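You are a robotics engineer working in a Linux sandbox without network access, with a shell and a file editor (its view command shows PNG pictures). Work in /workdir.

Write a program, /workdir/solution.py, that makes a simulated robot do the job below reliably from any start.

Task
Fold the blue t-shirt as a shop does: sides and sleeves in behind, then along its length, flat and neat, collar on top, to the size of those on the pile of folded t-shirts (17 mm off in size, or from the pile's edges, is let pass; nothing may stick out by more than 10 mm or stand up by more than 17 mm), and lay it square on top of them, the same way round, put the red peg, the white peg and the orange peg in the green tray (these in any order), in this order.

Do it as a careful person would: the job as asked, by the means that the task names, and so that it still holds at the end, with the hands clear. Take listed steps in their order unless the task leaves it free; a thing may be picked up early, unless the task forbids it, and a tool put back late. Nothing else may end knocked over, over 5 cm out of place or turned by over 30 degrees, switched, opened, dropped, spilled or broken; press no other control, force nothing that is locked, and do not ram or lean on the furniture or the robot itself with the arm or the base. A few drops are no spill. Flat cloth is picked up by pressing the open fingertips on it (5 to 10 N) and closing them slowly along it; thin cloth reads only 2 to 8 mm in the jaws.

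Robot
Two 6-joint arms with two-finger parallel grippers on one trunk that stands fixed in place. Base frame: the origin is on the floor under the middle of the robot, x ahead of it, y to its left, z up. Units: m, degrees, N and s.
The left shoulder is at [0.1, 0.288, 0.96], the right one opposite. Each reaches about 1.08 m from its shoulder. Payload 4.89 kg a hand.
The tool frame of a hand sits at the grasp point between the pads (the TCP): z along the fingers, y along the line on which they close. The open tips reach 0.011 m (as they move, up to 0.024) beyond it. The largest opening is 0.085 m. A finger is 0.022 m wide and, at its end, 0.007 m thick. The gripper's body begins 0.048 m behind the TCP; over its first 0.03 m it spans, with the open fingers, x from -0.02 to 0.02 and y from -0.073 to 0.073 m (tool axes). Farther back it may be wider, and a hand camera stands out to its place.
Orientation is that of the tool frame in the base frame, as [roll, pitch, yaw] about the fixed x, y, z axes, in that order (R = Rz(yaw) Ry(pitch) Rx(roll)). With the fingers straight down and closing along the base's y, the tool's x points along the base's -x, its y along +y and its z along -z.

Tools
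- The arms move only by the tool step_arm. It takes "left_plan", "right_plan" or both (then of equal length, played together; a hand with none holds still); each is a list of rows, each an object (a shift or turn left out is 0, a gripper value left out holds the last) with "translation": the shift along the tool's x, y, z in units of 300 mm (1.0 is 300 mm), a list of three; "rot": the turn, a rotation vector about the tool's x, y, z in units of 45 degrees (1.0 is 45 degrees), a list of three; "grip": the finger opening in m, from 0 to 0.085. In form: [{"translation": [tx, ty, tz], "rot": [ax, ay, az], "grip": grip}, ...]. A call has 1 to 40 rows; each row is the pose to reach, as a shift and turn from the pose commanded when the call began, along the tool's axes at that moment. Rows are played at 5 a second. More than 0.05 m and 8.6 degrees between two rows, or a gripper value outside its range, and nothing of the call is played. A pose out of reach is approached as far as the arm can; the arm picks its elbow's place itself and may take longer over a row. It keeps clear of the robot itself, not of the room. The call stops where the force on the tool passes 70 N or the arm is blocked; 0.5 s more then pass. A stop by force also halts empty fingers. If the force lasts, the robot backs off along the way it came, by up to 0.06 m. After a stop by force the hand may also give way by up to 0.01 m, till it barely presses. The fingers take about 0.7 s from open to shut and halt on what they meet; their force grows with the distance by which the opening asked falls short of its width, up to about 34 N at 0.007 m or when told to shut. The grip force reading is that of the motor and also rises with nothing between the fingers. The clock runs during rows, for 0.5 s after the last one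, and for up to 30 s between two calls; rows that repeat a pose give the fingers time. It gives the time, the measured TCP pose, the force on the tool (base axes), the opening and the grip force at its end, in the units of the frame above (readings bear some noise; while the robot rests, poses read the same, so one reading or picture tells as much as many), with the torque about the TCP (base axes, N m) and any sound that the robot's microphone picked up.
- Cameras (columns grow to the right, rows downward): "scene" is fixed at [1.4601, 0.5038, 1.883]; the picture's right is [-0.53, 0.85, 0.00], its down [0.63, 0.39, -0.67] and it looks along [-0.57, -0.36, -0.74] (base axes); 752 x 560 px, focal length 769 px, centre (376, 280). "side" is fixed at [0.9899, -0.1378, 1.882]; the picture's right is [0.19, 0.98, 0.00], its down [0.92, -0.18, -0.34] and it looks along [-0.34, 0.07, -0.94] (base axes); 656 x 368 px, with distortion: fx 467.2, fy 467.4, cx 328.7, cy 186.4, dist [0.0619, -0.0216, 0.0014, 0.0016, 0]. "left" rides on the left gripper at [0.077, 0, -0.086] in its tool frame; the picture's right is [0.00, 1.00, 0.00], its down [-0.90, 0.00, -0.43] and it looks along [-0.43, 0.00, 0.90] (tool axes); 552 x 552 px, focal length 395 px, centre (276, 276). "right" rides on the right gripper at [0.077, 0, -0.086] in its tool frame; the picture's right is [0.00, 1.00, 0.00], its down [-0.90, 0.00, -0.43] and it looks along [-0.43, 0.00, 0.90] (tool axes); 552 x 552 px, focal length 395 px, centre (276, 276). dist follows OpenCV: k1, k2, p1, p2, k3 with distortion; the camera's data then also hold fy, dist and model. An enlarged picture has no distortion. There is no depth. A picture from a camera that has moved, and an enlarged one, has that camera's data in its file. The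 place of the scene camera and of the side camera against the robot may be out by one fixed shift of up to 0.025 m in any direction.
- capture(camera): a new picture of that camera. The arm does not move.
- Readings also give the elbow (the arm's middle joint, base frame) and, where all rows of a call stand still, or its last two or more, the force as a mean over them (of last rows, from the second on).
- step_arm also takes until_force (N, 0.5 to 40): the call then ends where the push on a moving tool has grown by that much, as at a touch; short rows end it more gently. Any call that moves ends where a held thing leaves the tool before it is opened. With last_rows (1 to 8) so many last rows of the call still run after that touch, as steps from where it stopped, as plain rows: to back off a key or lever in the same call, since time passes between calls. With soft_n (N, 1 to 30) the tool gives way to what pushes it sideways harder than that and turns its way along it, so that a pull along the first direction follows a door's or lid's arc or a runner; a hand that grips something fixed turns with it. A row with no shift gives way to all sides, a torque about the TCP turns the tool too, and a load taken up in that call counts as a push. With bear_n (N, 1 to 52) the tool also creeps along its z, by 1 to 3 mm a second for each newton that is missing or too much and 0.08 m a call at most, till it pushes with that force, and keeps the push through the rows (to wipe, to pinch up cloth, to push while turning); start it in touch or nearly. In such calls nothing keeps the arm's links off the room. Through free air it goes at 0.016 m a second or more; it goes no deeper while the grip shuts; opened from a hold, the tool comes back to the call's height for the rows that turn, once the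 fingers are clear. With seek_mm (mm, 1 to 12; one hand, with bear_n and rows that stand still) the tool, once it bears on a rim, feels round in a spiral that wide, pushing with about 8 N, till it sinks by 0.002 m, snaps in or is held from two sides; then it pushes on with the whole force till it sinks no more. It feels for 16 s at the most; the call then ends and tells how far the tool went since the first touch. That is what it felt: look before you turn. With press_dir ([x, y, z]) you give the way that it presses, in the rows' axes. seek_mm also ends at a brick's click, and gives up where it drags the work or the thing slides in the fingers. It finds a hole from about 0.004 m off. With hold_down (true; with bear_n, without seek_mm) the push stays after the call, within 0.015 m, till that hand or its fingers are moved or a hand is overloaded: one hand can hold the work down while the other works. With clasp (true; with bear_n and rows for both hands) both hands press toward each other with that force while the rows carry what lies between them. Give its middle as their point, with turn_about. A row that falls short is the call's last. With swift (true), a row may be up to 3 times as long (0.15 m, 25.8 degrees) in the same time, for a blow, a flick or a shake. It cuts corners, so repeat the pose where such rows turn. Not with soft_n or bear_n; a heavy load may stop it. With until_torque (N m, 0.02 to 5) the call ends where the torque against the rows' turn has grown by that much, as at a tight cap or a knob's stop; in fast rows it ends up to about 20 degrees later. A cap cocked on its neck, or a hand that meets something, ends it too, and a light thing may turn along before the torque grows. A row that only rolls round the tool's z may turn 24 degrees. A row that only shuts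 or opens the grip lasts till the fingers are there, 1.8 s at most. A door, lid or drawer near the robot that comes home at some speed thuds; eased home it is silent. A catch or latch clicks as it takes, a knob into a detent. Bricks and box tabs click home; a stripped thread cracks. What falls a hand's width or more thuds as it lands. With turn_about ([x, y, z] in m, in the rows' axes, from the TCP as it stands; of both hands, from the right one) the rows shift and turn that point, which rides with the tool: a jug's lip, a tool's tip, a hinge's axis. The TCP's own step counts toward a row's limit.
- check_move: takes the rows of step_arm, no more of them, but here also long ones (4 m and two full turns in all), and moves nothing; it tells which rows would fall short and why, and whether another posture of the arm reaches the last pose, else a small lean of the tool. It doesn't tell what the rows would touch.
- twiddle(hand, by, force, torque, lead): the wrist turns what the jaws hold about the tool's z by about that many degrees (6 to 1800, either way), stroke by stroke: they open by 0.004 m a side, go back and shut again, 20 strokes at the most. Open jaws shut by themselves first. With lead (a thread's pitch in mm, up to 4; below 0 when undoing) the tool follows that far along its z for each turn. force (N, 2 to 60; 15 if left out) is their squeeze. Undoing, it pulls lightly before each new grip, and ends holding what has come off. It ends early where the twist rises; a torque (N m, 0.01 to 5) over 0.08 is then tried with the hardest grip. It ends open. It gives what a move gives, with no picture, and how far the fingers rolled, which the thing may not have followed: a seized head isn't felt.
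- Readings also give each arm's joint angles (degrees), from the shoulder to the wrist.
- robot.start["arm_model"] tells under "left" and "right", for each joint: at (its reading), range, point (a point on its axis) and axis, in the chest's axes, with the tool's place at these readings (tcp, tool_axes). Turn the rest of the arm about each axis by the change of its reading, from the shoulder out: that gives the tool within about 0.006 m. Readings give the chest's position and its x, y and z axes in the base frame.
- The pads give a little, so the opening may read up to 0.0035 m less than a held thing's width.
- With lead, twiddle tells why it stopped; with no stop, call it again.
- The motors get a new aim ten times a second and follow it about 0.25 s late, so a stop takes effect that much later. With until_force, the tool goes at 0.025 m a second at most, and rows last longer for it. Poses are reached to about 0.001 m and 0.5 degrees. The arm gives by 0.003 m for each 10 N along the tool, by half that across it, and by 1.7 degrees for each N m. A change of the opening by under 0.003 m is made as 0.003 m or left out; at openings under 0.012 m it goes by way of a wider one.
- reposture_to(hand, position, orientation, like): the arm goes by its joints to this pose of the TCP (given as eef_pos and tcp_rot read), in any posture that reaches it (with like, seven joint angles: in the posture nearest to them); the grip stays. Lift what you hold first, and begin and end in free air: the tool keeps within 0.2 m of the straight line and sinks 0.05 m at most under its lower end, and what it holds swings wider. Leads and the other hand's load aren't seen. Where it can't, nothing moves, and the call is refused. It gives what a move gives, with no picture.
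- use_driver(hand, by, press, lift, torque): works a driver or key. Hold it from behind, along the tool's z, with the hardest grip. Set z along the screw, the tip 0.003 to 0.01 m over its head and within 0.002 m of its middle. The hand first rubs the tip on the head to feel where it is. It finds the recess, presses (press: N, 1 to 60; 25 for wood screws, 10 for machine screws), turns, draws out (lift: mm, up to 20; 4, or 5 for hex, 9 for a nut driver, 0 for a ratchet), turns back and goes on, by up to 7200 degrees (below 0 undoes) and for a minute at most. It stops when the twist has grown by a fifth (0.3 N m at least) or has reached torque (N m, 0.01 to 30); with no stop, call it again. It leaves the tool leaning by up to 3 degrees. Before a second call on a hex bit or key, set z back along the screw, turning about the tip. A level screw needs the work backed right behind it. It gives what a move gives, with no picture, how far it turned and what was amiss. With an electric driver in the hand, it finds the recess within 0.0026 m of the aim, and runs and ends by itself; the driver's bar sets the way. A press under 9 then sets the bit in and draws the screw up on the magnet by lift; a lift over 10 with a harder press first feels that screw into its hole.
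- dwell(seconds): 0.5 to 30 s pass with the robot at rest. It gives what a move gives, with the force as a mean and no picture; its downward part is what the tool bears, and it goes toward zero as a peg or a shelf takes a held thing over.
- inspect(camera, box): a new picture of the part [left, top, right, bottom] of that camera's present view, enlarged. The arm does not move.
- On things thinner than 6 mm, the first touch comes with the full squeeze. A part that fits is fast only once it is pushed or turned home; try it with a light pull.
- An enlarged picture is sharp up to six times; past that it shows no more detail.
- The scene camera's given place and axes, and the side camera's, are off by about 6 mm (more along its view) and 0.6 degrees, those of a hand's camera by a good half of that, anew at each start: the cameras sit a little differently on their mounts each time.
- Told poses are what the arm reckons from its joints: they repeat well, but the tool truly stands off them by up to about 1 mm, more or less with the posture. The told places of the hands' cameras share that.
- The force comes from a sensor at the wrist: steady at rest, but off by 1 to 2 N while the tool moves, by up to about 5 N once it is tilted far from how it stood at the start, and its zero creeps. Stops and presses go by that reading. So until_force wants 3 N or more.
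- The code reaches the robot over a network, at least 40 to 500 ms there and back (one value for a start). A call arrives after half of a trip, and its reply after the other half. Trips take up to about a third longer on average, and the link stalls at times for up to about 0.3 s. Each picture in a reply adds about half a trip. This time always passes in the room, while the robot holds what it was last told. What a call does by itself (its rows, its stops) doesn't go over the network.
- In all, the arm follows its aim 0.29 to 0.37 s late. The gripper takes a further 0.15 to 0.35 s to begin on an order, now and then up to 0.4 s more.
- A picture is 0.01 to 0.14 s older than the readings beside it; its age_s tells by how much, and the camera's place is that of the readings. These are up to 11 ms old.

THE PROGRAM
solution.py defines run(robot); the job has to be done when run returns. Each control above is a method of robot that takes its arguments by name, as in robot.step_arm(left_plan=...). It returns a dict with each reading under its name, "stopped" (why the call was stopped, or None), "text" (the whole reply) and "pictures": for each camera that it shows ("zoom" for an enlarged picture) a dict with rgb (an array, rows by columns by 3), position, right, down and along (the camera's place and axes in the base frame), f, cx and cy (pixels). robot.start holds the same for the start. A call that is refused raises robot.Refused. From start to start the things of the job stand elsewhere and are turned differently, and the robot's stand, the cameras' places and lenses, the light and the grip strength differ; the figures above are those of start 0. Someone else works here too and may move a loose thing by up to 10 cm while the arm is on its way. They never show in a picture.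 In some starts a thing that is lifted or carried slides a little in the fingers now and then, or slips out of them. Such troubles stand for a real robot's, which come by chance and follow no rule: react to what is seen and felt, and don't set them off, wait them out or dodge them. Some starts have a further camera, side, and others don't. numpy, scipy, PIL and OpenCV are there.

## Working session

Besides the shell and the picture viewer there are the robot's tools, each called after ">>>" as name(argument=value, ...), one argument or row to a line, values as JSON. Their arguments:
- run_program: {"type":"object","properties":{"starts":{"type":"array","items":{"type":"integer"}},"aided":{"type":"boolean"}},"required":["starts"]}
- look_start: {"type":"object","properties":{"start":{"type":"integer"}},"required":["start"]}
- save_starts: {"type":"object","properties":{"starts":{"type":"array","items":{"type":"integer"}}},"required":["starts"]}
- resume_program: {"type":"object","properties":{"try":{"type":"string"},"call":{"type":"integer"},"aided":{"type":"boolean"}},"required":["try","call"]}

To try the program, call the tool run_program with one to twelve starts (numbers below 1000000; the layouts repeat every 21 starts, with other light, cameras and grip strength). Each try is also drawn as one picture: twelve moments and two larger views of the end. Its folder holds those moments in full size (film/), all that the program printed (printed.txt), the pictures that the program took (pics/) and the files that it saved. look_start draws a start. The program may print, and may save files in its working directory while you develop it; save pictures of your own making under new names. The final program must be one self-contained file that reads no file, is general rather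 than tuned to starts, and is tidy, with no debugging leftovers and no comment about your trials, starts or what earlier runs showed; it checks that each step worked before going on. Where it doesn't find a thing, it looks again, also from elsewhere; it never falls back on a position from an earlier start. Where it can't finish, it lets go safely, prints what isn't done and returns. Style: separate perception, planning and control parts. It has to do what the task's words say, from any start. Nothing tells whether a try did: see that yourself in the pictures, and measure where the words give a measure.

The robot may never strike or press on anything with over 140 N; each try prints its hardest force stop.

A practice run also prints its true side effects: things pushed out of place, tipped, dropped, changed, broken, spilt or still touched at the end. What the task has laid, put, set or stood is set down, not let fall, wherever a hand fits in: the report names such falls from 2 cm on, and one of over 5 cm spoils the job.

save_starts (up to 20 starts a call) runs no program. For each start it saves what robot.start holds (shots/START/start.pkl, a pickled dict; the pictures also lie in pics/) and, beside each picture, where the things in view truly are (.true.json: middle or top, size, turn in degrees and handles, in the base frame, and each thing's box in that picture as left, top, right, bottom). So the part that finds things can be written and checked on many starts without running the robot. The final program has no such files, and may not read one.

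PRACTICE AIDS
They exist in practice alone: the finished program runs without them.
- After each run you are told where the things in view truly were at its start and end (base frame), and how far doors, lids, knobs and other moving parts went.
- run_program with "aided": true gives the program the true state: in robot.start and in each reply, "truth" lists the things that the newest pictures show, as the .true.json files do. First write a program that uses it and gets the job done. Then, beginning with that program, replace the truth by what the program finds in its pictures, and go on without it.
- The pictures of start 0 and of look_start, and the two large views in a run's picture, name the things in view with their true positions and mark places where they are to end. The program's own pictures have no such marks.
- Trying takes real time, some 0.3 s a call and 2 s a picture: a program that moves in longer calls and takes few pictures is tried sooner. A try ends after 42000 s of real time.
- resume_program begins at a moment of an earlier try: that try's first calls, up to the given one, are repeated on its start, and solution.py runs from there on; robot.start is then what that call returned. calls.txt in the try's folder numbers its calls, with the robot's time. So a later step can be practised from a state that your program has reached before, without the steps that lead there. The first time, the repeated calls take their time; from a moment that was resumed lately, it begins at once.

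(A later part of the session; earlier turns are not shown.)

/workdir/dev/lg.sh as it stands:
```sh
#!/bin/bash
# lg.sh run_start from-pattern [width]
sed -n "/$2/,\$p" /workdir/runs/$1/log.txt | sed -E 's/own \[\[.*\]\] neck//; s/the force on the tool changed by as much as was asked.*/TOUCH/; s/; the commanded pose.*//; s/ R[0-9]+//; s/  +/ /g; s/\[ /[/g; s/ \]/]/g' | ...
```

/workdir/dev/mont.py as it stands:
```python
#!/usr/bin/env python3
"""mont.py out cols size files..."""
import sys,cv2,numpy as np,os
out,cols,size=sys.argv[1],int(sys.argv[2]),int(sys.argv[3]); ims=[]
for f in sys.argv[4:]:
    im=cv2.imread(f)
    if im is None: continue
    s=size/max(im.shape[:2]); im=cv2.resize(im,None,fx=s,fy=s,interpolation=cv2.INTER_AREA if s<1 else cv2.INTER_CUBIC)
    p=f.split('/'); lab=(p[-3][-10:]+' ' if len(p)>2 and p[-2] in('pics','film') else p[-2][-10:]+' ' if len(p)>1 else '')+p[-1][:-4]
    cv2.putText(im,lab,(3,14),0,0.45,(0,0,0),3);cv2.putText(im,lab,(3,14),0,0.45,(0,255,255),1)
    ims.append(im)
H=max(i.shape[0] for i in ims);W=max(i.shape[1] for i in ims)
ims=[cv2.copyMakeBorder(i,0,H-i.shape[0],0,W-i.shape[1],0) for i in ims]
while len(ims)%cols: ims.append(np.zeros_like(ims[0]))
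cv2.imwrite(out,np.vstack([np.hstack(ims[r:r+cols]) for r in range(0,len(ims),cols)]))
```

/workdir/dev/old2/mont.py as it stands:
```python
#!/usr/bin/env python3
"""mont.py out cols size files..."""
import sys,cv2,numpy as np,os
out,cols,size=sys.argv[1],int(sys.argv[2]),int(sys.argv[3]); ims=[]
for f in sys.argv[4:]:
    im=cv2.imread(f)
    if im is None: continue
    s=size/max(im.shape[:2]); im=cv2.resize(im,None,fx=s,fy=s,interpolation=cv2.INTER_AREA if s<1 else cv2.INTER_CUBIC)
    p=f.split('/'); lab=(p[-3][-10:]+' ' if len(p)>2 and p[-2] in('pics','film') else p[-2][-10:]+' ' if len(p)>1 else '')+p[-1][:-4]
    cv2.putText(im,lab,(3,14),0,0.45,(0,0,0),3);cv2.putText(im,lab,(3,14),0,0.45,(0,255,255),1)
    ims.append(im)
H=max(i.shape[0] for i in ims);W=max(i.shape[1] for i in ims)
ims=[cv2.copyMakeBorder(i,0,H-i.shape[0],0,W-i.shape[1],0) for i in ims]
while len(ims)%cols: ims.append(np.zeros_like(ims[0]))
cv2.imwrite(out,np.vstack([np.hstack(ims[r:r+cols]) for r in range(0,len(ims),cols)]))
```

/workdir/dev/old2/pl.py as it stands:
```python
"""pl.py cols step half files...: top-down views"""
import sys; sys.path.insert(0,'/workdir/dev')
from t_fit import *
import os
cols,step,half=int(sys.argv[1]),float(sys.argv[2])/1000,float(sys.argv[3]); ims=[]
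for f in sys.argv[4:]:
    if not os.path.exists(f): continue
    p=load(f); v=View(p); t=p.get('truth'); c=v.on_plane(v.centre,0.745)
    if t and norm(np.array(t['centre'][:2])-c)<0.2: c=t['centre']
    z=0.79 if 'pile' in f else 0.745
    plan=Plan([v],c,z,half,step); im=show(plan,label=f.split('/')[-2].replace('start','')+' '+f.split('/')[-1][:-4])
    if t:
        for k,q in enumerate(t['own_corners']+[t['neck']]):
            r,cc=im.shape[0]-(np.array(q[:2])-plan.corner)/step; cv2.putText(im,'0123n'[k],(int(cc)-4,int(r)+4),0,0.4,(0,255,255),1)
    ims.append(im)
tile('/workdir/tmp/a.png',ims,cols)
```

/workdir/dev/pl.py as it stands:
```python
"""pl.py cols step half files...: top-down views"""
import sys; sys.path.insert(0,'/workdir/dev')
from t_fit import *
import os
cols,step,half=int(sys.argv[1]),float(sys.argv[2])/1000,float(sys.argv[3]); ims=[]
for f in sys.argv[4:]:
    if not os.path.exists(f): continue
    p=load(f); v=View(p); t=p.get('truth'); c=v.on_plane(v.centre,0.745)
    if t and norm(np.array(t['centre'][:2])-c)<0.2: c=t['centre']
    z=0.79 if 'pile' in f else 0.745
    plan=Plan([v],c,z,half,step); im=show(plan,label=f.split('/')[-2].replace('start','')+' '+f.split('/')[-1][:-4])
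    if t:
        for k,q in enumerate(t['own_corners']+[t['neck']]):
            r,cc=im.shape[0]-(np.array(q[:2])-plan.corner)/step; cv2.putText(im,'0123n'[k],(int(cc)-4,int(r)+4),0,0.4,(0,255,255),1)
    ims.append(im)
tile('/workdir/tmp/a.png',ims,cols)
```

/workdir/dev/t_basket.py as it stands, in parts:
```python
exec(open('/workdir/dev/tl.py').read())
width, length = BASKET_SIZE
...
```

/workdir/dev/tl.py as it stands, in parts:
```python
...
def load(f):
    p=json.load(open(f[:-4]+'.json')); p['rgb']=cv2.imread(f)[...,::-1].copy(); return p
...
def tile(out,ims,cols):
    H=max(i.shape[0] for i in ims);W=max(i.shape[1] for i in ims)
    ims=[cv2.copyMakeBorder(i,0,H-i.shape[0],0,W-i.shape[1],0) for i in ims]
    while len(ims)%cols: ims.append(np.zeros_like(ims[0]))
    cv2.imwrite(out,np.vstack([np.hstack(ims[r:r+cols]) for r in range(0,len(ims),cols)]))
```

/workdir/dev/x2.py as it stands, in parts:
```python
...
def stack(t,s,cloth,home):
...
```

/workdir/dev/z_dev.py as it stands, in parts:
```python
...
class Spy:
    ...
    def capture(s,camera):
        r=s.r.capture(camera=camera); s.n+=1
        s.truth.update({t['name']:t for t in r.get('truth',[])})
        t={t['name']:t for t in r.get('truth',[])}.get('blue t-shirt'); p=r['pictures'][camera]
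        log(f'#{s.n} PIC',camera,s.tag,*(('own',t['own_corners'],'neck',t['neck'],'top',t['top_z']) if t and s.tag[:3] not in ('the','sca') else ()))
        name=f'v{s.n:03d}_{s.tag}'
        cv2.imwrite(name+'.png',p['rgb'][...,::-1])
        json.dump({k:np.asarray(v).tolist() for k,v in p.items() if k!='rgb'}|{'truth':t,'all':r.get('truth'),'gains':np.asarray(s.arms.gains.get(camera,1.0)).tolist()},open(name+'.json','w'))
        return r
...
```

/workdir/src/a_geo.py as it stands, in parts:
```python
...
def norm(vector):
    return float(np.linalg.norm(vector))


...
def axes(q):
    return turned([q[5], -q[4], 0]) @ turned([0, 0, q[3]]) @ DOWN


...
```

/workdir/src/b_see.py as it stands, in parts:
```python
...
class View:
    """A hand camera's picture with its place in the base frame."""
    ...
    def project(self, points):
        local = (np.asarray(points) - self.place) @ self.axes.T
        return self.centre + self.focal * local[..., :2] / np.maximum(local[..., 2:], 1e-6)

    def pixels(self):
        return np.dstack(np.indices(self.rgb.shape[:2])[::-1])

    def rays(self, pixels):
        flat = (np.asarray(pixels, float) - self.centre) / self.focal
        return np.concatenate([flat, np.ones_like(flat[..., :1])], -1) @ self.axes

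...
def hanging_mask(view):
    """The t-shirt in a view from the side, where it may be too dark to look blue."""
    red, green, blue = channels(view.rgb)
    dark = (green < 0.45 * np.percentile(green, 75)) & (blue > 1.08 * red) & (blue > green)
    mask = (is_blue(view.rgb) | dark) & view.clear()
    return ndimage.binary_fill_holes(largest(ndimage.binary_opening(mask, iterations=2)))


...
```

View /workdir/tmp/a.png

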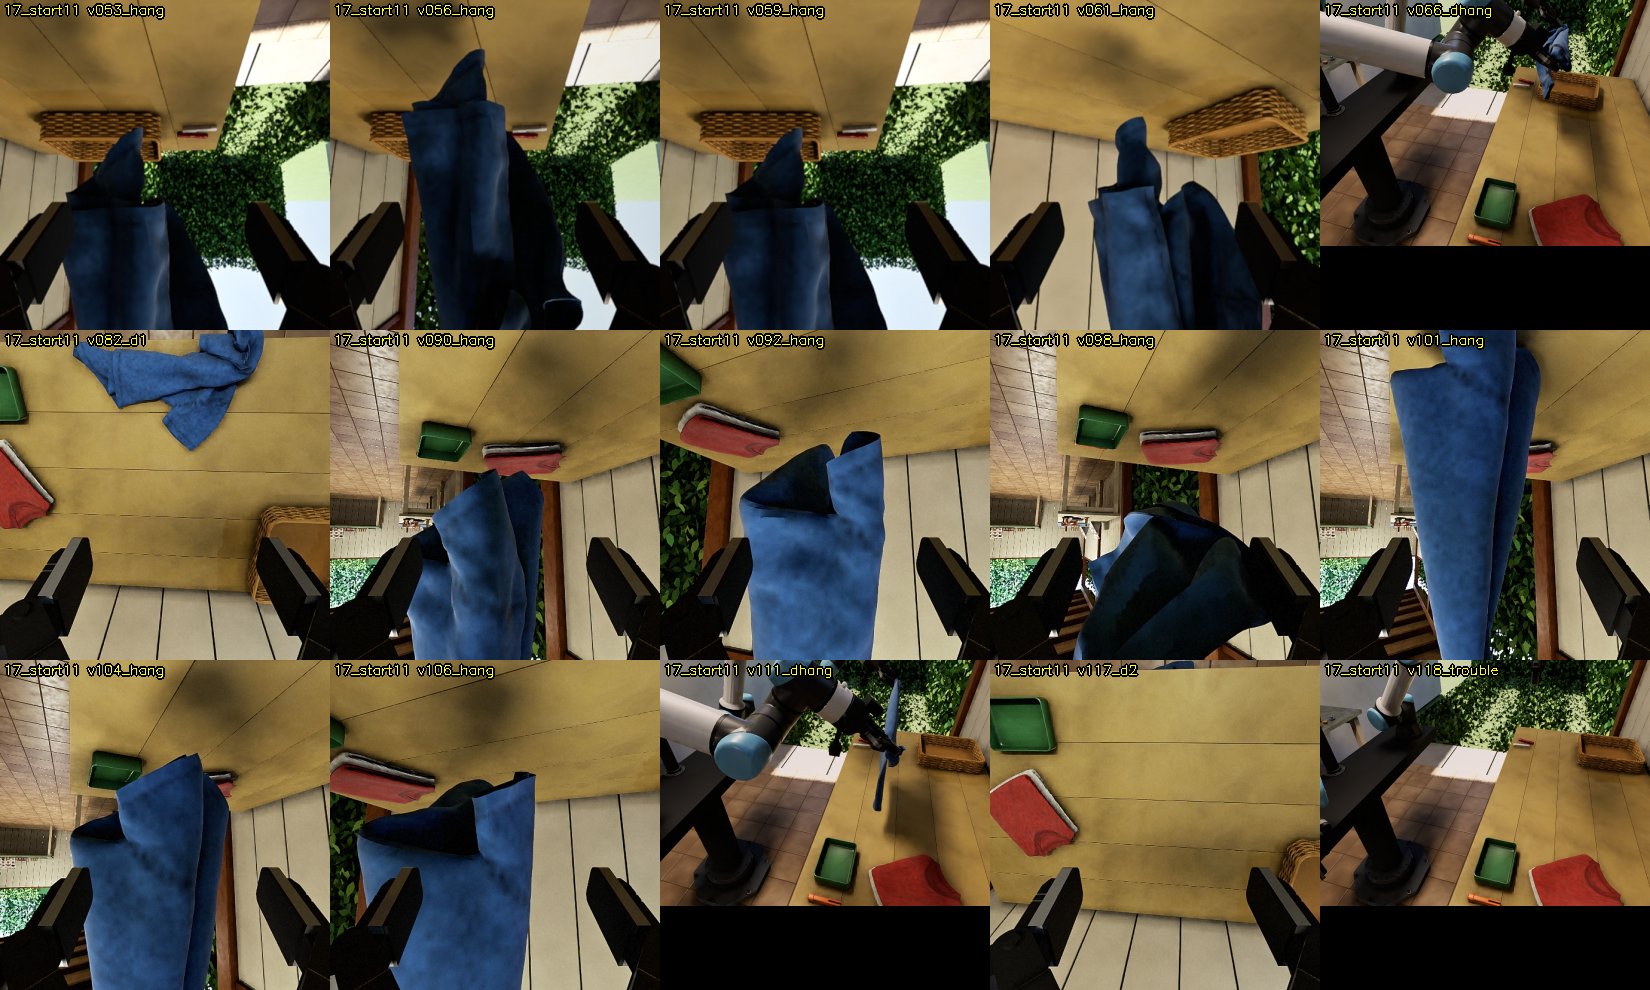

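```bash
cd /workdir; for s in 0 13 16 9 10 2 17; do echo "== $s"; grep -E "PIC.*(hang|d1|d2|side)|catch|span|fit|TROUBLE|1r.*w0.00|left the tool" runs/017_start$s/log.txt | sed -E 's/F\[[^]]*\]//g; s/ R[0-9]+//; s/  +/ /g; s/, /,/g; s/neck.*//; s/0\./\./g' | cut -c1-150; done | head -150
```

```text
== 0
#56 t116+6.0 1r | l [.94 .288 .798] [-9 22 -3] w.0044 
#61 PIC right hang own [[.758,-.063,.88],[.75,-.092,.95],[.739,-.102,1.123],[.735,-.012,.965]] 
#63 PIC right hang own [[.76,-.059,.88],[.752,-.089,.949],[.74,-.101,1.122],[.735,-.01,.965]] 
 catch [ .783 -.045 .883]
#69 PIC right hang own [[.753,-.063,.872],[.752,-.092,.949],[.74,-.102,1.123],[.734,-.012,.965]] 
#71 PIC right hang own [[.753,-.063,.872],[.752,-.091,.949],[.74,-.102,1.123],[.735,-.012,.965]] 
 catch [ .772 -.051 .885]
#73 t146+2.3 1r | r [ .785 -.045 .874] [24 57 25] w.0029 
 span .37005016819281283
#76 PIC scene dhang own [[.805,-.245,1.146],[.875,-.069,1.017],[.866,-.01,1.159],[.837,-.06,.939]] 
#85 t170+2.0 1r | l [.905 .414 .796] [-7 28 -3] w.0061 
#92 PIC right d1 own [[.639,-.248,.742],[.867,-.083,.742],[.781,.047,.767],[.844,-.026,.741]] 
#97 t199+6.0 1r | r [ .853 -.074 .747] [-10 0 0] w.0044 
#101 PIC left hang own [[.798,.01,1.12],[.745,-.062,1.4],[.81,-.022,1.057],[.725,-.126,.901]] 
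#103 PIC left hang own [[.8,.007,1.12],[.745,-.062,1.4],[.81,-.026,1.056],[.72,-.125,.901]] 
 catch [ .773 -.16 .913]
#105 t216+3.4 1r | l [ .787 -.165 .899] [-33 52 -33] w.0021 
 span .5022819943820245
#108 PIC scene dhang own [[.824,-.088,.971],[.847,-.311,1.149],[.866,-.125,.883],[.84,.192,1.141]] 
#114 PIC right d2 own [[.797,-.11,.748],[.657,-.322,.758],[.934,-.157,.75],[.68,.161,.743]] 
 fit [.836 .083] 225.6 1 .95
#118 t247+6.0 1r | r [ .916 -.153 .747] [-20 0 0] w.0044 
#122 PIC left hang own [[.753,-.091,.897],[.822,-.006,1.055],[.749,-.057,1.411],[.764,-.028,.912]] 
#124 PIC left hang own [[.754,-.096,.897],[.822,-.008,1.055],[.749,-.057,1.411],[.766,-.033,.912]] 
 catch [ .82 -.166 .882]
#130 PIC left hang own [[.743,-.078,.885],[.821,-.009,1.053],[.749,-.057,1.41],[.768,-.018,.912]] 
#132 PIC left hang own [[.744,-.076,.886],[.83,-.024,1.054],[.75,-.058,1.411],[.777,-.022,.913]] 
 catch [ .835 -.167 .864]
#138 PIC left hang own [[.742,-.055,.877],[.817,-.001,1.054],[.75,-.057,1.411],[.772,-.007,.913]] 
#140 PIC left hang own [[.744,-.06,.878],[.832,-.034,1.053],[.749,-.057,1.411],[.783,-.022,.913]] 
 catch [ .847 -.162 .857]
#146 PIC left hang own [[.665,.071,.96],[.796,-.111,1.049],[.749,-.058,1.411],[.744,.097,.987]] 
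#148 PIC left hang own [[.506,-.033,.959],[.764,-.091,1.046],[.75,-.057,1.411],[.535,.031,.982]] 
 catch [ .676 -.19 .885]
TROUBLE the lowest tip of the t-shirt was not caught
== 13
#58 t109+5.7 1r | l [.89 .016 .798] [-26 20 -10] w.0029 
#63 PIC right hang own [[.727,-.136,.874],[.704,-.153,.948],[.726,-.162,1.124],[.643,-.085,.956]] 
#65 PIC right hang own [[.735,-.13,.875],[.709,-.147,.948],[.727,-.161,1.124],[.652,-.077,.955]] 
 catch [ .763 -.104 .869]
#67 t124+3.7 1r | r [ .78 -.1 .861] [19 59 20] w.0015 
 span .4204635025136259
#70 PIC scene dhang own [[.76,-.531,1.16],[.792,-.392,.979],[.858,-.221,1.052],[.789,-.347,.955]] 
#79 t147+1.7 1r | l [.853 .127 .794] [-4 22 -1] w.0061 
#86 PIC right d1 own [[.662,-.501,.757],[.796,-.367,.751],[.746,-.206,.764],[.793,-.329,.744]] 
#90 t170+5.7 1r | r [ .773 -.368 .748] [-8 0 1] w.004 
#92 t175+2.9 11r | r [ .698 -.062 1.394] [29 61 35] w.0036 
#94 PIC left hang own [[.794,-.006,1.137],[.703,-.06,1.415],[.765,-.032,1.193],[.687,-.114,.915]] 
#97 PIC left hang own [[.791,-.005,1.074],[.703,-.059,1.353],[.762,-.029,1.131],[.689,-.12,.854]] 
#99 PIC left hang own [[.79,-.005,1.074],[.703,-.059,1.354],[.761,-.029,1.131],[.687,-.119,.855]] 
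 catch [ .73 -.175 .85 ]
#105 PIC left hang own [[.743,.002,1.069],[.703,-.059,1.354],[.697,.017,1.002],[.707,-.111,.855]] 
#107 PIC left hang own [[.743,.002,1.069],[.703,-.059,1.354],[.698,.016,1.002],[.709,-.111,.855]] 
 catch [ .741 -.188 .843]
#113 PIC left hang own [[.742,.005,1.069],[.702,-.059,1.353],[.695,.013,1.001],[.702,-.108,.852]] 
#115 PIC left hang own [[.742,.005,1.069],[.703,-.059,1.353],[.696,.012,1.001],[.702,-.109,.852]] 
 catch [ .744 -.183 .838]
TROUBLE the lowest tip of the t-shirt was not caught
== 16
#58 t108+5.7 1r | l [ .883 -.002 .797] [-27 20 -10] w.004 
#63 PIC right hang own [[.722,-.13,.874],[.672,-.138,.961],[.74,-.157,1.14],[.666,-.071,.953]] 
#65 PIC right hang own [[.722,-.131,.874],[.672,-.142,.961],[.741,-.157,1.14],[.665,-.075,.952]] 
 catch [ .742 -.112 .891]
#67 t125+5.7 1r | r [ .761 -.106 .881] [19 58 20] w.0032 
 span .3786235646959217
#70 PIC scene dhang own [[.773,-.548,1.138],[.763,-.474,1.156],[.837,-.312,1.155],[.806,-.387,.923]] 
#79 t147+1.7 1r | l [.811 .091 .793] [13 24 6] w.006 
#86 PIC right d1 own [[.589,-.55,.742],[.606,-.484,.754],[.675,-.317,.765],[.851,-.371,.749]] 
#91 t172+5.7 1r | r [ .837 -.365 .746] [-19 0 0] w.0044 
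#93 t177+3.0 11r | r [ .705 -.061 1.393] [29 61 34] w.004 
#95 PIC left hang own [[.708,-.113,1.046],[.748,-.085,.899],[.663,-.014,.922],[.703,-.06,1.414]] 
#97 PIC left hang own [[.71,-.11,1.046],[.749,-.079,.899],[.66,-.013,.923],[.703,-.06,1.414]] 
 catch [ .751 -.101 .911]
#99 t189+5.7 1r | l [ .763 -.109 .903] [-35 51 -35] w.0024 
 span .5087028309591098
#102 PIC scene dhang own [[.833,-.006,.985],[.809,.193,1.144],[.815,.144,1.165],[.811,-.311,1.161]] 
#108 PIC right d2 own [[.801,-.044,.745],[.649,.159,.748],[.643,.127,.761],[.618,-.342,.754]] 
 fit [.639 .135] 248.1 1 .48
#112 t214+3.0 1r | r [ .795 -.053 .746] [0 0 0] w.004 
#116 PIC left hang own [[.701,-.061,1.397],[.785,-.069,1.129],[.703,-.048,.9],[.736,-.116,1.041]] 
#118 PIC left hang own [[.702,-.061,1.397],[.785,-.069,1.129],[.703,-.048,.899],[.737,-.115,1.04]] 
 catch [ .735 -.168 .87 ]
#124 PIC left hang own [[.702,-.061,1.396],[.783,-.059,1.127],[.718,-.059,.901],[.74,-.111,1.039]] 
#126 PIC left hang own [[.701,-.061,1.396],[.783,-.057,1.128],[.719,-.057,.901],[.741,-.11,1.039]] 
 catch [ .746 -.165 .861]
#132 PIC left hang own [[.702,-.061,1.396],[.781,-.039,1.128],[.722,-.058,.9],[.75,-.095,1.038]] 
#134 PIC left hang own [[.701,-.061,1.396],[.783,-.053,1.128],[.721,-.06,.9],[.74,-.108,1.039]] 
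 catch [ .749 -.166 .86 ]
#140 PIC left hang own [[.702,-.061,1.396],[.783,-.047,1.128],[.726,-.057,.9],[.748,-.104,1.039]] 
#142 PIC left hang own [[.701,-.061,1.396],[.782,-.056,1.128],[.724,-.06,.9],[.741,-.111,1.039]] 
 catch [ .757 -.166 .857]
TROUBLE the lowest tip of the t-shirt was not caught
== 9
#56 t99+5.7 1r | l [.887 .296 .795] [-9 22 -3] w.0042 
#61 PIC right hang own [[.738,-.025,.886],[.728,-.093,.957],[.698,-.096,1.13],[.682,-.016,.967]] 
#63 PIC right hang own [[.736,-.026,.885],[.727,-.094,.957],[.697,-.096,1.13],[.681,-.016,.967]] 
 catch [.82 .042 .875]
#69 PIC right hang own [[.725,-.017,.881],[.733,-.087,.954],[.698,-.096,1.129],[.675,-.029,.963]] 
#71 PIC right hang own [[.735,-.026,.881],[.74,-.091,.955],[.701,-.098,1.129],[.681,-.039,.962]] 
 catch [.756 .001 .887]
#73 t128+5.7 1r | r [.769 .008 .881] [25 56 26] w.0042 
 span .3981879481111873
#76 PIC scene dhang own [[.773,-.25,1.163],[.783,-.121,.963],[.857,.043,1.048],[.791,-.066,.949]] 
#85 t149+2.2 1r | l [.852 .409 .792] [-6 19 -2] w.0061 
#86 t152+3.0 11r | l [1.05 .464 .792] [ 0 19 0] w.0061 
#92 PIC right d1 own [[.612,-.235,.752],[.799,-.096,.742],[.747,.057,.765],[.791,-.043,.746]] 
#98 t173+5.7 1r | r [ .784 -.096 .747] [-5 0 0] w.0046 
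#102 PIC left hang own [[.674,-.019,1.125],[.693,-.061,1.406],[.724,-.008,1.17],[.736,-.074,.9]] 
#104 PIC left hang own [[.672,-.017,1.126],[.692,-.061,1.406],[.72,-.004,1.172],[.736,-.064,.9]] 
 catch [ .769 -.161 .879]
#110 PIC left hang own [[.671,-.017,1.126],[.693,-.061,1.406],[.722,-.005,1.167],[.736,-.062,.899]] 
#112 PIC left hang own [[.667,-.022,1.125],[.693,-.061,1.406],[.717,-.005,1.167],[.737,-.064,.899]] 
 catch [ .771 -.165 .877]
#118 PIC left hang own [[.67,-.014,1.126],[.693,-.061,1.406],[.721,-.001,1.165],[.732,-.059,.899]] 
#120 PIC left hang own [[.665,-.023,1.126],[.693,-.061,1.406],[.714,-.004,1.164],[.732,-.064,.9]] 
 catch [ .767 -.166 .877]
#126 PIC left hang own [[.667,-.012,1.126],[.693,-.061,1.406],[.719,-.002,1.162],[.734,-.062,.899]] 
#128 PIC left hang own [[.659,-.02,1.126],[.693,-.061,1.406],[.71,-.003,1.161],[.733,-.066,.899]] 
 catch [ .768 -.165 .878]
TROUBLE the lowest tip of the t-shirt was not caught
== 10
#90 t157+2.4 1r | l [.892 .444 .797] [ 2 22 1] w.0036 
#95 PIC right hang own [[.752,.099,.886],[.717,.074,.956],[.689,.041,1.125],[.687,.142,.962]] 
#97 PIC right hang own [[.75,.098,.886],[.716,.074,.956],[.688,.041,1.125],[.688,.143,.963]] 
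 catch [.805 .152 .891]
#99 t176+5.8 1r | r [.818 .16 .875] [32 52 32] w.0016 
 span .5232824888340988
#102 PIC scene dhang own [[.809,.333,.748],[.827,.296,.83],[.788,.318,.998],[.773,.394,.841]] 
TROUBLE the t-shirt is not in the fingers
== 2
#56 t117+2.8 1r | l [.949 .373 .798] [-3 22 -1] w.004 
#61 PIC right hang own [[.828,-.036,.904],[.792,-.023,.975],[.731,-.026,1.14],[.769,-.011,.957]] 
#63 PIC right hang own [[.831,-.029,.904],[.795,-.018,.976],[.733,-.026,1.14],[.772,-.008,.958]] 
 catch [.914 .081 .906]
#69 PIC right hang own [[.81,.03,.896],[.792,-.001,.972],[.733,-.014,1.137],[.752,.012,.951]] 
#71 PIC right hang own [[.812,.007,.894],[.799,-.027,.973],[.732,-.025,1.138],[.755,-.031,.951]] 
 catch [.805 .003 .918]
#73 t150+3.2 1r | r [.82 .01 .908] [24 56 25] w.0025 
 span .3673573328547451
#76 PIC scene dhang own [[.859,-.179,1.125],[.882,-.081,1.087],[.794,.122,1.06],[.843,-.037,.932]] 
#85 t176+2.0 1r | l [.928 .502 .794] [-16 30 -8] w.0059 
#92 PIC right d1 own [[.68,-.186,.741],[.793,-.057,.758],[.638,.087,.741],[.846,.016,.743]] 
#96 t206+6.0 1r | r [.838 .013 .748] [-1 0 0] w.004 
#100 PIC left hang own [[.835,-.037,1.143],[.776,-.097,1.331],[.735,-.141,1.03],[.754,-.06,1.397]] 
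#103 PIC left hang own [[.826,-.045,.984],[.771,-.098,1.176],[.726,-.145,.88],[.755,-.059,1.243]] 
#105 PIC left hang own [[.825,-.046,.985],[.771,-.099,1.177],[.726,-.146,.88],[.755,-.059,1.243]] 
 catch [ .772 -.172 .874]
#107 t228+3.6 1r | l [ .785 -.179 .866] [-32 53 -32] w.0015 
 span .374626602040747
```

```bash
cd /workdir; cat > dev/t_hang.py <<'EOF'
exec(open('/workdir/dev/tl.py').read())
def tangent(views):
    base=views[1].place-views[0].place; base/=norm(base); up=np.array([0,0,1.])-base[2]*base; up/=norm(up); rays=[]
    for v in views:
        r=v.rays(v.pixels()[hanging_mask(v)]); fw=np.cross(up,base); fw*=np.sign(fw@v.axes[2])
        el=(r@up)/(r@fw); rays.append(r[np.argsort(el)[:12]].mean(0))
    t=np.linalg.lstsq(np.stack([rays[0],-rays[1]],1),views[1].place-views[0].place,rcond=None)[0]
    P=[v.place+k*r for v,k,r in zip(views,t,rays)]
    return np.mean(P,0),norm(P[0]-P[1])
ims=[]
for s,a,b in eval(sys.argv[1]):
    ps=[load(f'/workdir/runs/017_start{s}/v{n:03d}_hang.png') for n in (a,b)]; V=[View(p,np.array(p['gains'])) for p in ps]
    P,res=tangent(V); C=np.array(ps[1]['truth']['own_corners']+[ps[1]['truth']['neck']]); d=np.linalg.norm(C-P,axis=1)
    print(s,a,P,round(res,3),'nearest',np.argmin(d),(C[np.argmin(d)]-P).round(3),'lowest',np.argmin(C[:,2]))
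    for v,p in zip(V,ps):
        o=(255*(v.rgb/255)**0.7).astype('u1')[...,::-1].copy(); m=hanging_mask(v); o[m^ndimage.binary_erosion(m)]=(255,0,255)
        cv2.drawMarker(o,tuple(v.project(P).astype(int).tolist()),(0,0,255),0,20,2); o=o[::-1,::-1].copy()
        for k,c in enumerate(p['truth']['own_corners']+[p['truth']['neck']]):
            u=551-v.project(np.array(c)); cv2.putText(o,'hHcCn'[k],(int(u[0])-6,int(u[1])+6),0,0.8,(0,255,255),2)
        cv2.putText(o,f'{s} {a}',(5,25),0,0.8,(255,255,255),2); ims.append(cv2.resize(o[:430,60:490],None,fx=0.62,fy=0.62,interpolation=cv2.INTER_AREA))
tile('/workdir/tmp/a.png',ims,6)
EOF
python dev/t_hang.py "[(0,61,63),(0,101,103),(0,122,124),(13,63,65),(13,97,99),(13,105,107),(16,95,97),(16,116,118),(9,61,63),(9,102,104),(10,95,97),(2,61,63),(2,103,105),(11,90,92),(11,104,106)]"
```

```text
0 61 [ 0.751 -0.062  0.875] 0.001 nearest 0 [0.009 0.003 0.005] lowest 0
0 101 [ 0.686 -0.039  0.919] 0.003 nearest 3 [ 0.034 -0.086 -0.018] lowest 3
0 122 [ 0.752 -0.084  0.894] 0.0 nearest 0 [ 0.002 -0.012  0.003] lowest 0
13 63 [ 0.716 -0.131  0.862] 0.005 nearest 0 [0.019 0.001 0.013] lowest 0
13 97 [ 0.619 -0.077  0.872] 0.0 nearest 3 [ 0.068 -0.042 -0.017] lowest 3
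13 105 [ 0.633 -0.09   0.871] 0.002 nearest 3 [ 0.076 -0.021 -0.016] lowest 3
16 95 [ 0.648 -0.006  0.917] 0.001 nearest 2 [ 0.012 -0.007  0.006] lowest 1
16 116 [ 0.65  -0.051  0.905] 0.002 nearest 2 [ 0.053  0.003 -0.006] lowest 2
9 61 [ 0.727 -0.029  0.879] 0.001 nearest 0 [0.009 0.003 0.006] lowest 0
9 102 [ 0.718 -0.064  0.904] 0.001 nearest 3 [ 0.018 -0.    -0.004] lowest 3
10 95 [0.737 0.089 0.883] 0.001 nearest 0 [0.013 0.009 0.003] lowest 0
2 61 [ 0.815 -0.03   0.9  ] 0.001 nearest 0 [0.016 0.001 0.004] lowest 0
2 103 [ 0.712 -0.037  0.875] 0.0 nearest 2 [ 0.014 -0.109  0.005] lowest 2
11 90 [0.719 0.118 0.926] 0.001 nearest 2 [ 0.004 -0.008  0.005] lowest 1
11 104 [0.746 0.132 0.883] 0.001 nearest 2 [ 0.014 -0.017 -0.001] lowest 1
```

View /workdir/tmp/a.png

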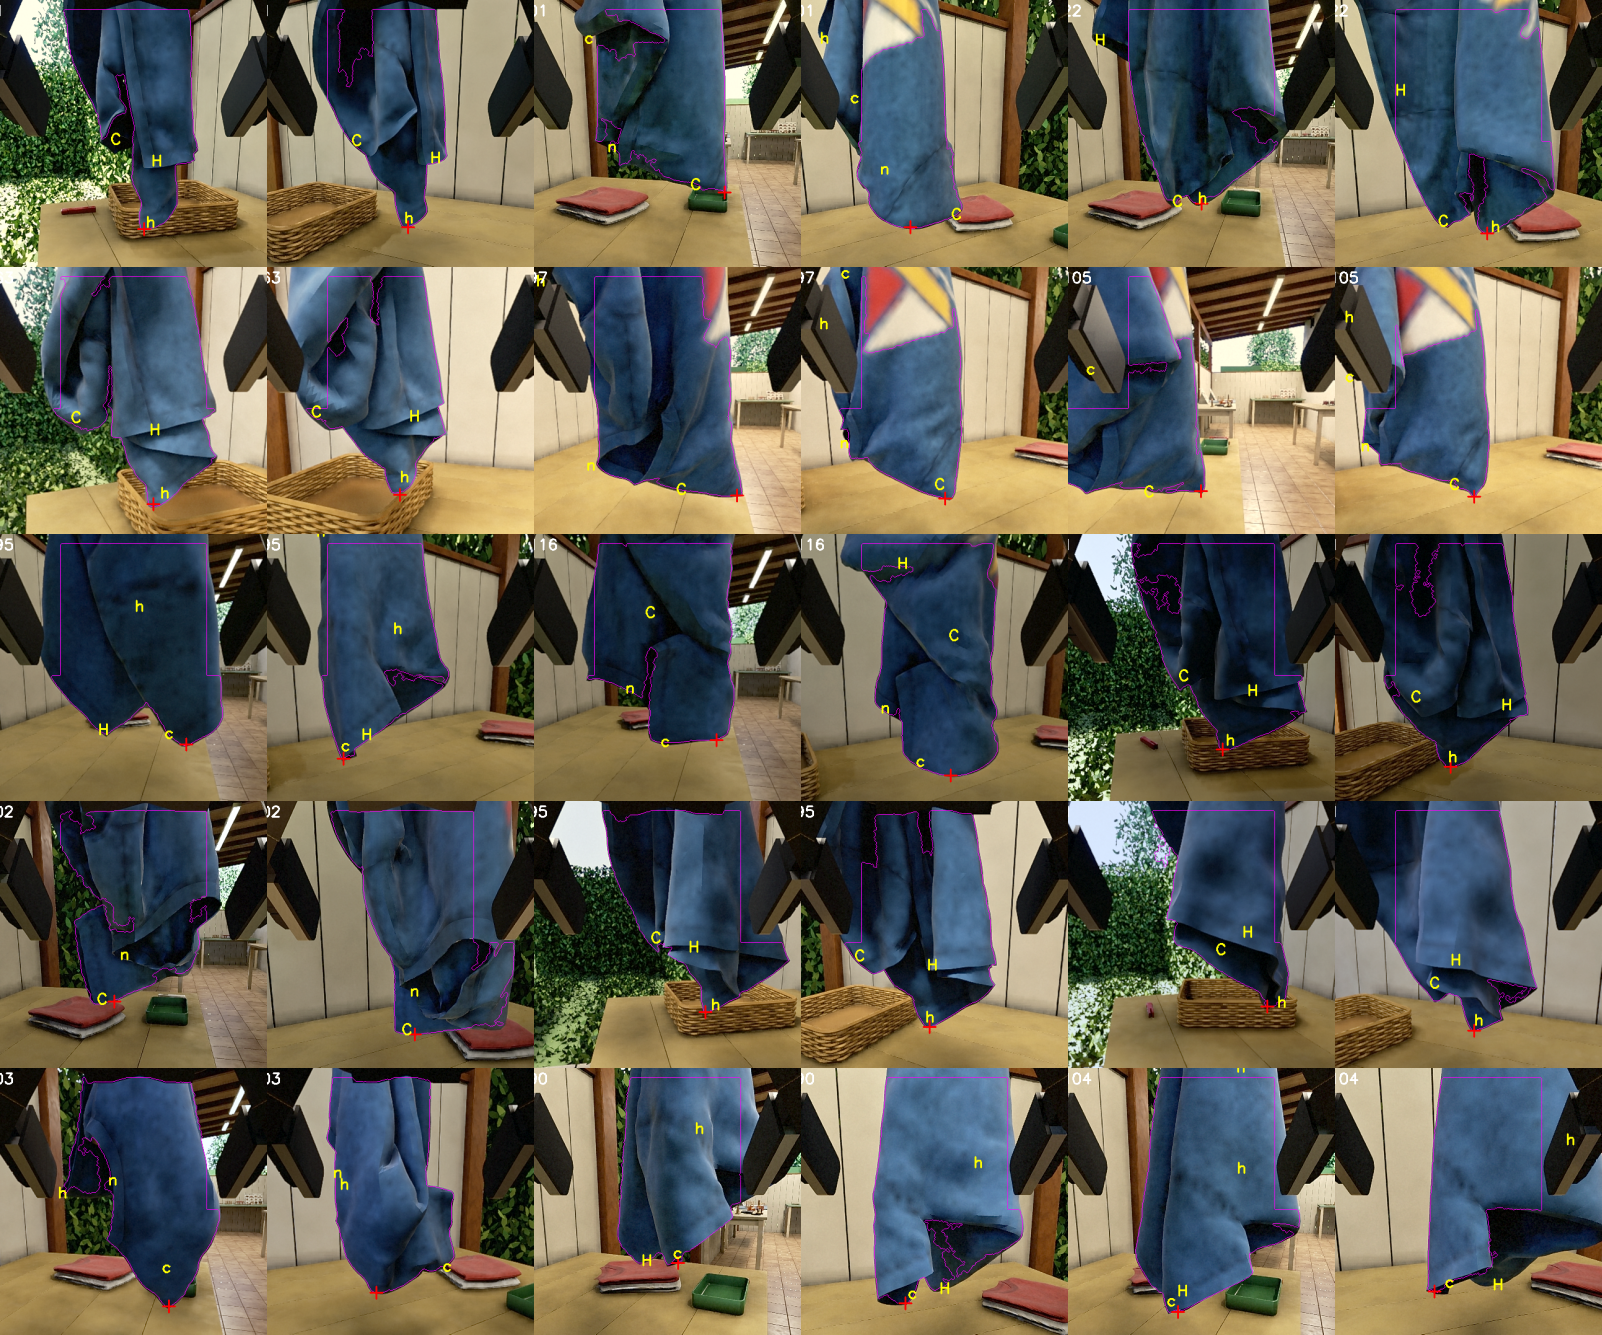

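```bash
cd /workdir; python dev/pl.py 5 2.2 0.36 runs/017_start{0,13,16,9,2,11,17}/v*_d[12].png runs/017_start17/v*_side.png; dev/lg.sh 017_start17 'PIC.*d2' 170 | tail -32
```

```text
#110 t230+4.0 3r | l [0.852 0.157 0.747] [86 0 0] F[-0.2 0.3 0.4] w0.0405 | r [0.833 -0.207 0.748] [-93 0 0] F[0.4 0.2 0.5] w0.04 
#111 t231+1.1 1r | l [0.853 0.155 0.745] [87 0 0] F[-0.8 0.7 5.4] w0.0407 | r [0.833 -0.207 0.745] [-93 0 0] F[-0.6 -0.1 6.6] w0.04 
#112 t237+5.8 1r | l [0.853 0.156 0.746] [87 0 0] F[-0.7 0.6 7.2] w0.0053 | r [0.833 -0.206 0.747] [-93 0 0] F[-1.3 0. 8.3] w0.0035 
#113 t239+2.5 8r | l [0.782 0.175 1.13] [90 30 0] F[-1.1 -0.3 -0.4] w0.0044 | r [0.782 -0.174 1.131] [-90 30 0] F[1.4 1.7 0.2] w0.0035 
#114 t242+2.5 11r | l [0.781 0.203 1.131] [90 30 0] F[-0.9 -2.7 0.] w0.0044 | r [0.781 -0.202 1.131] [-90 30 0] F[1.7 3.5 0.9] w0.0035 stopped in row 9 (left hand): TOUCH
 span 0.40455727388928425
#115 PIC scene sidehang [0.788, -0.226, 1.051] top 1.141
#116 t244+2.5 6r | l [0.976 0.2 1.101] [90 30 0] F[-1.4 -2.4 -0.5] w0.0044 | r [0.976 -0.2 1.101] [-90 30 0] F[1.1 2.6 0.5] w0.0035 
#117 t248+3.9 15r | l [0.628 0.201 0.756] [90 38 0] F[-1.1 -2. 0.8] w0.0044 | r [0.627 -0.198 0.757] [-90 38 0] F[2. 3.1 1.] w0.0035 
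#118 t250+1.5 3r | l [0.628 0.202 0.76] [90 38 0] F[-1.1 -0.3 0.3] w0.0284 | r [0.627 -0.198 0.761] [-90 38 0] F[1.4 2.3 1.2] w0.0284 
#119 t251+1.1 1r | l [0.603 0.202 0.79] [90 38 0] F[-1. -1.1 0.4] w0.0284 | r [0.602 -0.199 0.791] [-90 38 0] F[1.8 1.9 1.9] w0.0284 
#120 t253+2.5 7r | r [0.751 -0.049 1.14] [1 0 7] F[0.3 0. 0.2] w0.0851 
#121 PIC right one [0.697, -0.218, 0.742] top 0.76
 fit [0.694 -0.225] 87.6 -1 0.7
 near [-0.024 -0.084] corner [0.156 0.429]
 cuff [0.214 0.127]
#122 t258+4.4 8r | l [0.856 0.179 0.805] [87 0 0] F[0.2 0.7 0.1] w0.0356 | r [0.914 -0.108 0.804] [-93 0 0] F[0.6 0.3 -0.1] w0.0352 
#123 t262+4.0 3r | l [0.855 0.179 0.748] [87 0 0] F[-0.5 0.2 0.9] w0.0356 | r [0.914 -0.108 0.749] [-93 0 0] F[0. -0.1 0.5] w0.0352 
#124 t263+1.1 1r | l [0.856 0.178 0.745] [87 0 0] F[-0.2 0.2 4.9] w0.0356 | r [0.914 -0.108 0.746] [-93 0 0] F[0.9 0.3 3.9] w0.0352 
#125 t264+1.1 1r | r [0.914 -0.108 0.746] [-93 0 0] F[0.7 0.2 5.8] w0.0352 
#126 t265+1.0 1r | l [0.856 0.178 0.745] [87 0 1] F[-0.7 0. 5.5] w0.0356 
#127 t267+1.7 1r | l [0.856 0.178 0.746] [87 0 0] F[-1.2 0.2 7.8] w0.0033 | r [0.914 -0.107 0.747] [-93 0 0] F[-1.1 0.1 8.] w0.0044 
#128 t270+3.7 14r | l [0.753 0.183 0.76] [87 40 -1] F[-1.2 -1.5 0.7] w0.0033 | r [0.683 -0.097 0.761] [-92 40 -2] F[1.7 2.4 1.6] w0.0044 
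#129 t272+1.5 3r | l [0.754 0.183 0.763] [87 40 -1] F[-1.2 -0.6 0.4] w0.0253 | r [0.684 -0.097 0.764] [-92 40 -2] F[1.9 2.3 1.5] w0.0253 
#130 t274+2.7 9r | l [0.682 0.186 0.788] [87 13 0] F[0.7 0.1 0.4] w0.0253 | r [0.612 -0.094 0.788] [-93 12 -1] F[0.4 0.4 0.9] w0.0253 
#131 t278+3.3 7r | r [0.748 -0.018 1.064] [0 -7 3] F[-0.5 -0.3 0.1] w0.0851 
#132 PIC right strip [0.7, -0.214, 0.742] top 0.768
 fit [0.697 -0.214] 86.5 1 0.64
 hem 0.4217368451873428 edges [[0.089, 0.093, 0.091, 0.09, 0.092], [-0.068, -0.076, -0.079, -0.082, -0.078]]
#133 t281+3.5 7r | l [0.738 0.239 0.92] [0 0 0] F[-0.5 0.8 0.1] w0.0405 | r [0.655 0.197 0.889] [-4 24 -2] F[1.4 1.3 0.7] w0.04 
TROUBLE an arm was stopped on its way: None
#134 PIC scene trouble [0.7, -0.214, 0.742] top 0.768
```

View /workdir/tmp/a.png

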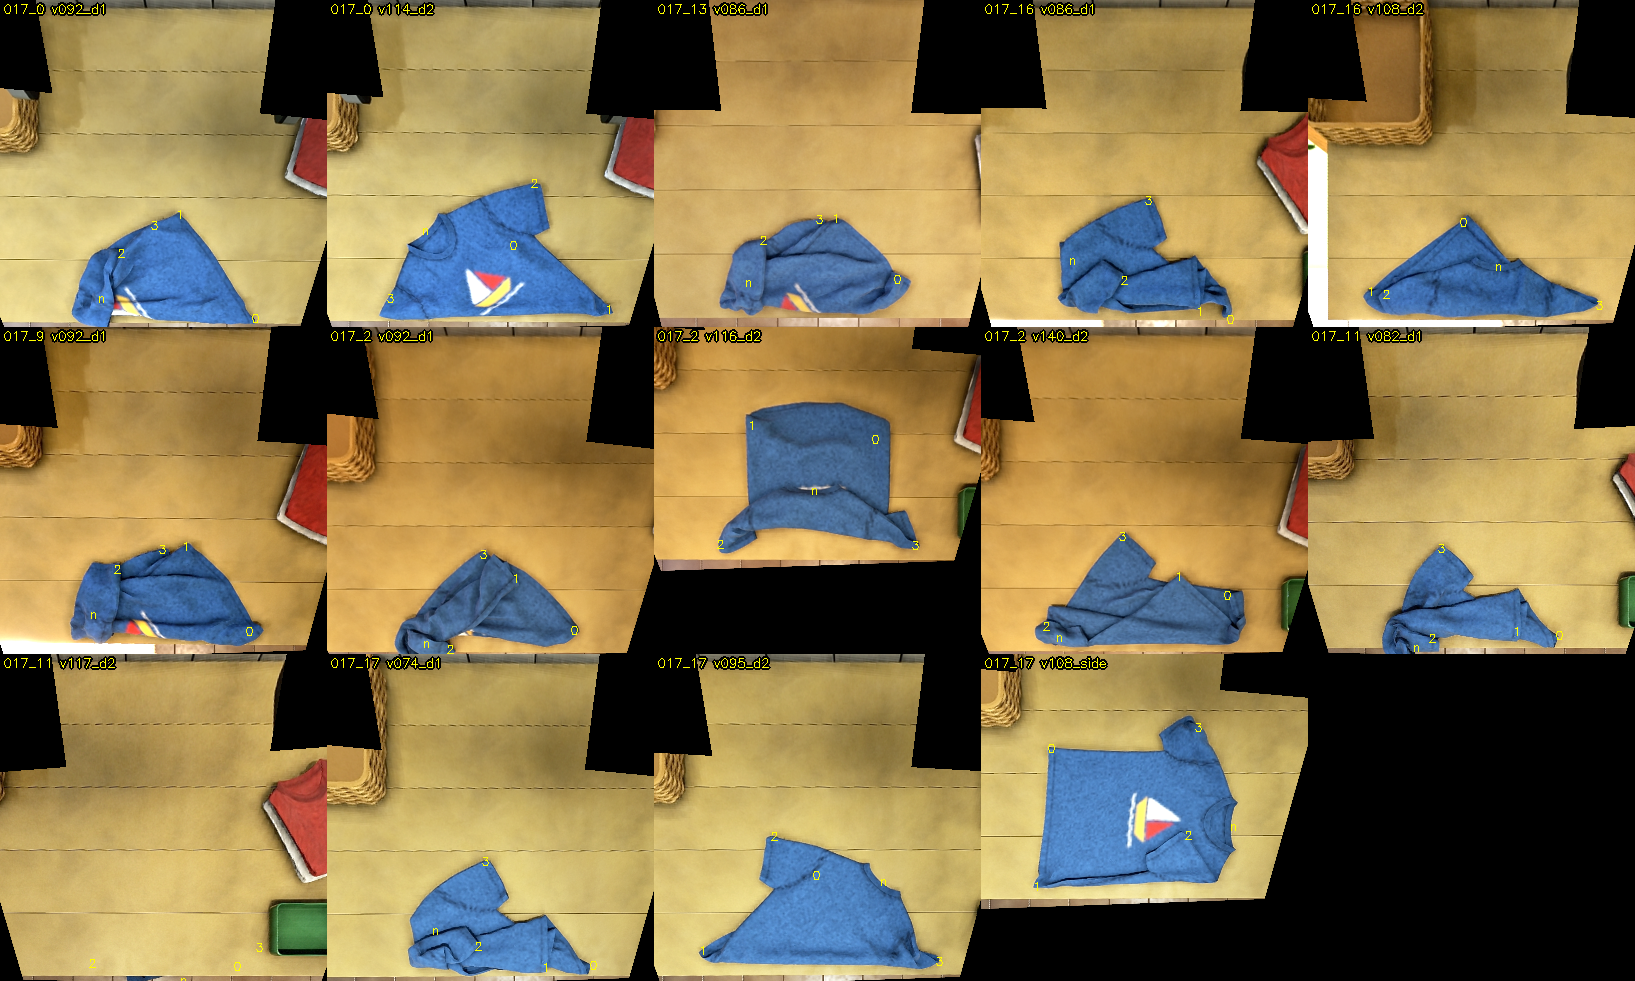

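```bash
cd /workdir; python dev/pl.py 2 0.8 0.27 runs/017_start17/v*_one.png runs/017_start17/v*_strip.png; cp tmp/a.png tmp/b.png; grep -n "" runs/017_start17/calls.txt | sed -n '130,136p' | cut -c1-400; python dev/mont.py tmp/c.png 3 560 runs/017_start17/v132_strip.png runs/017_start17/v134*.png runs/017_start17/v115*.png
```

```text
130:130 274.5 s step_arm
131:131 277.8 s step_arm
132:132 278.0 s capture
133:133 281.3 s step_arm
134:134 281.6 s capture
```

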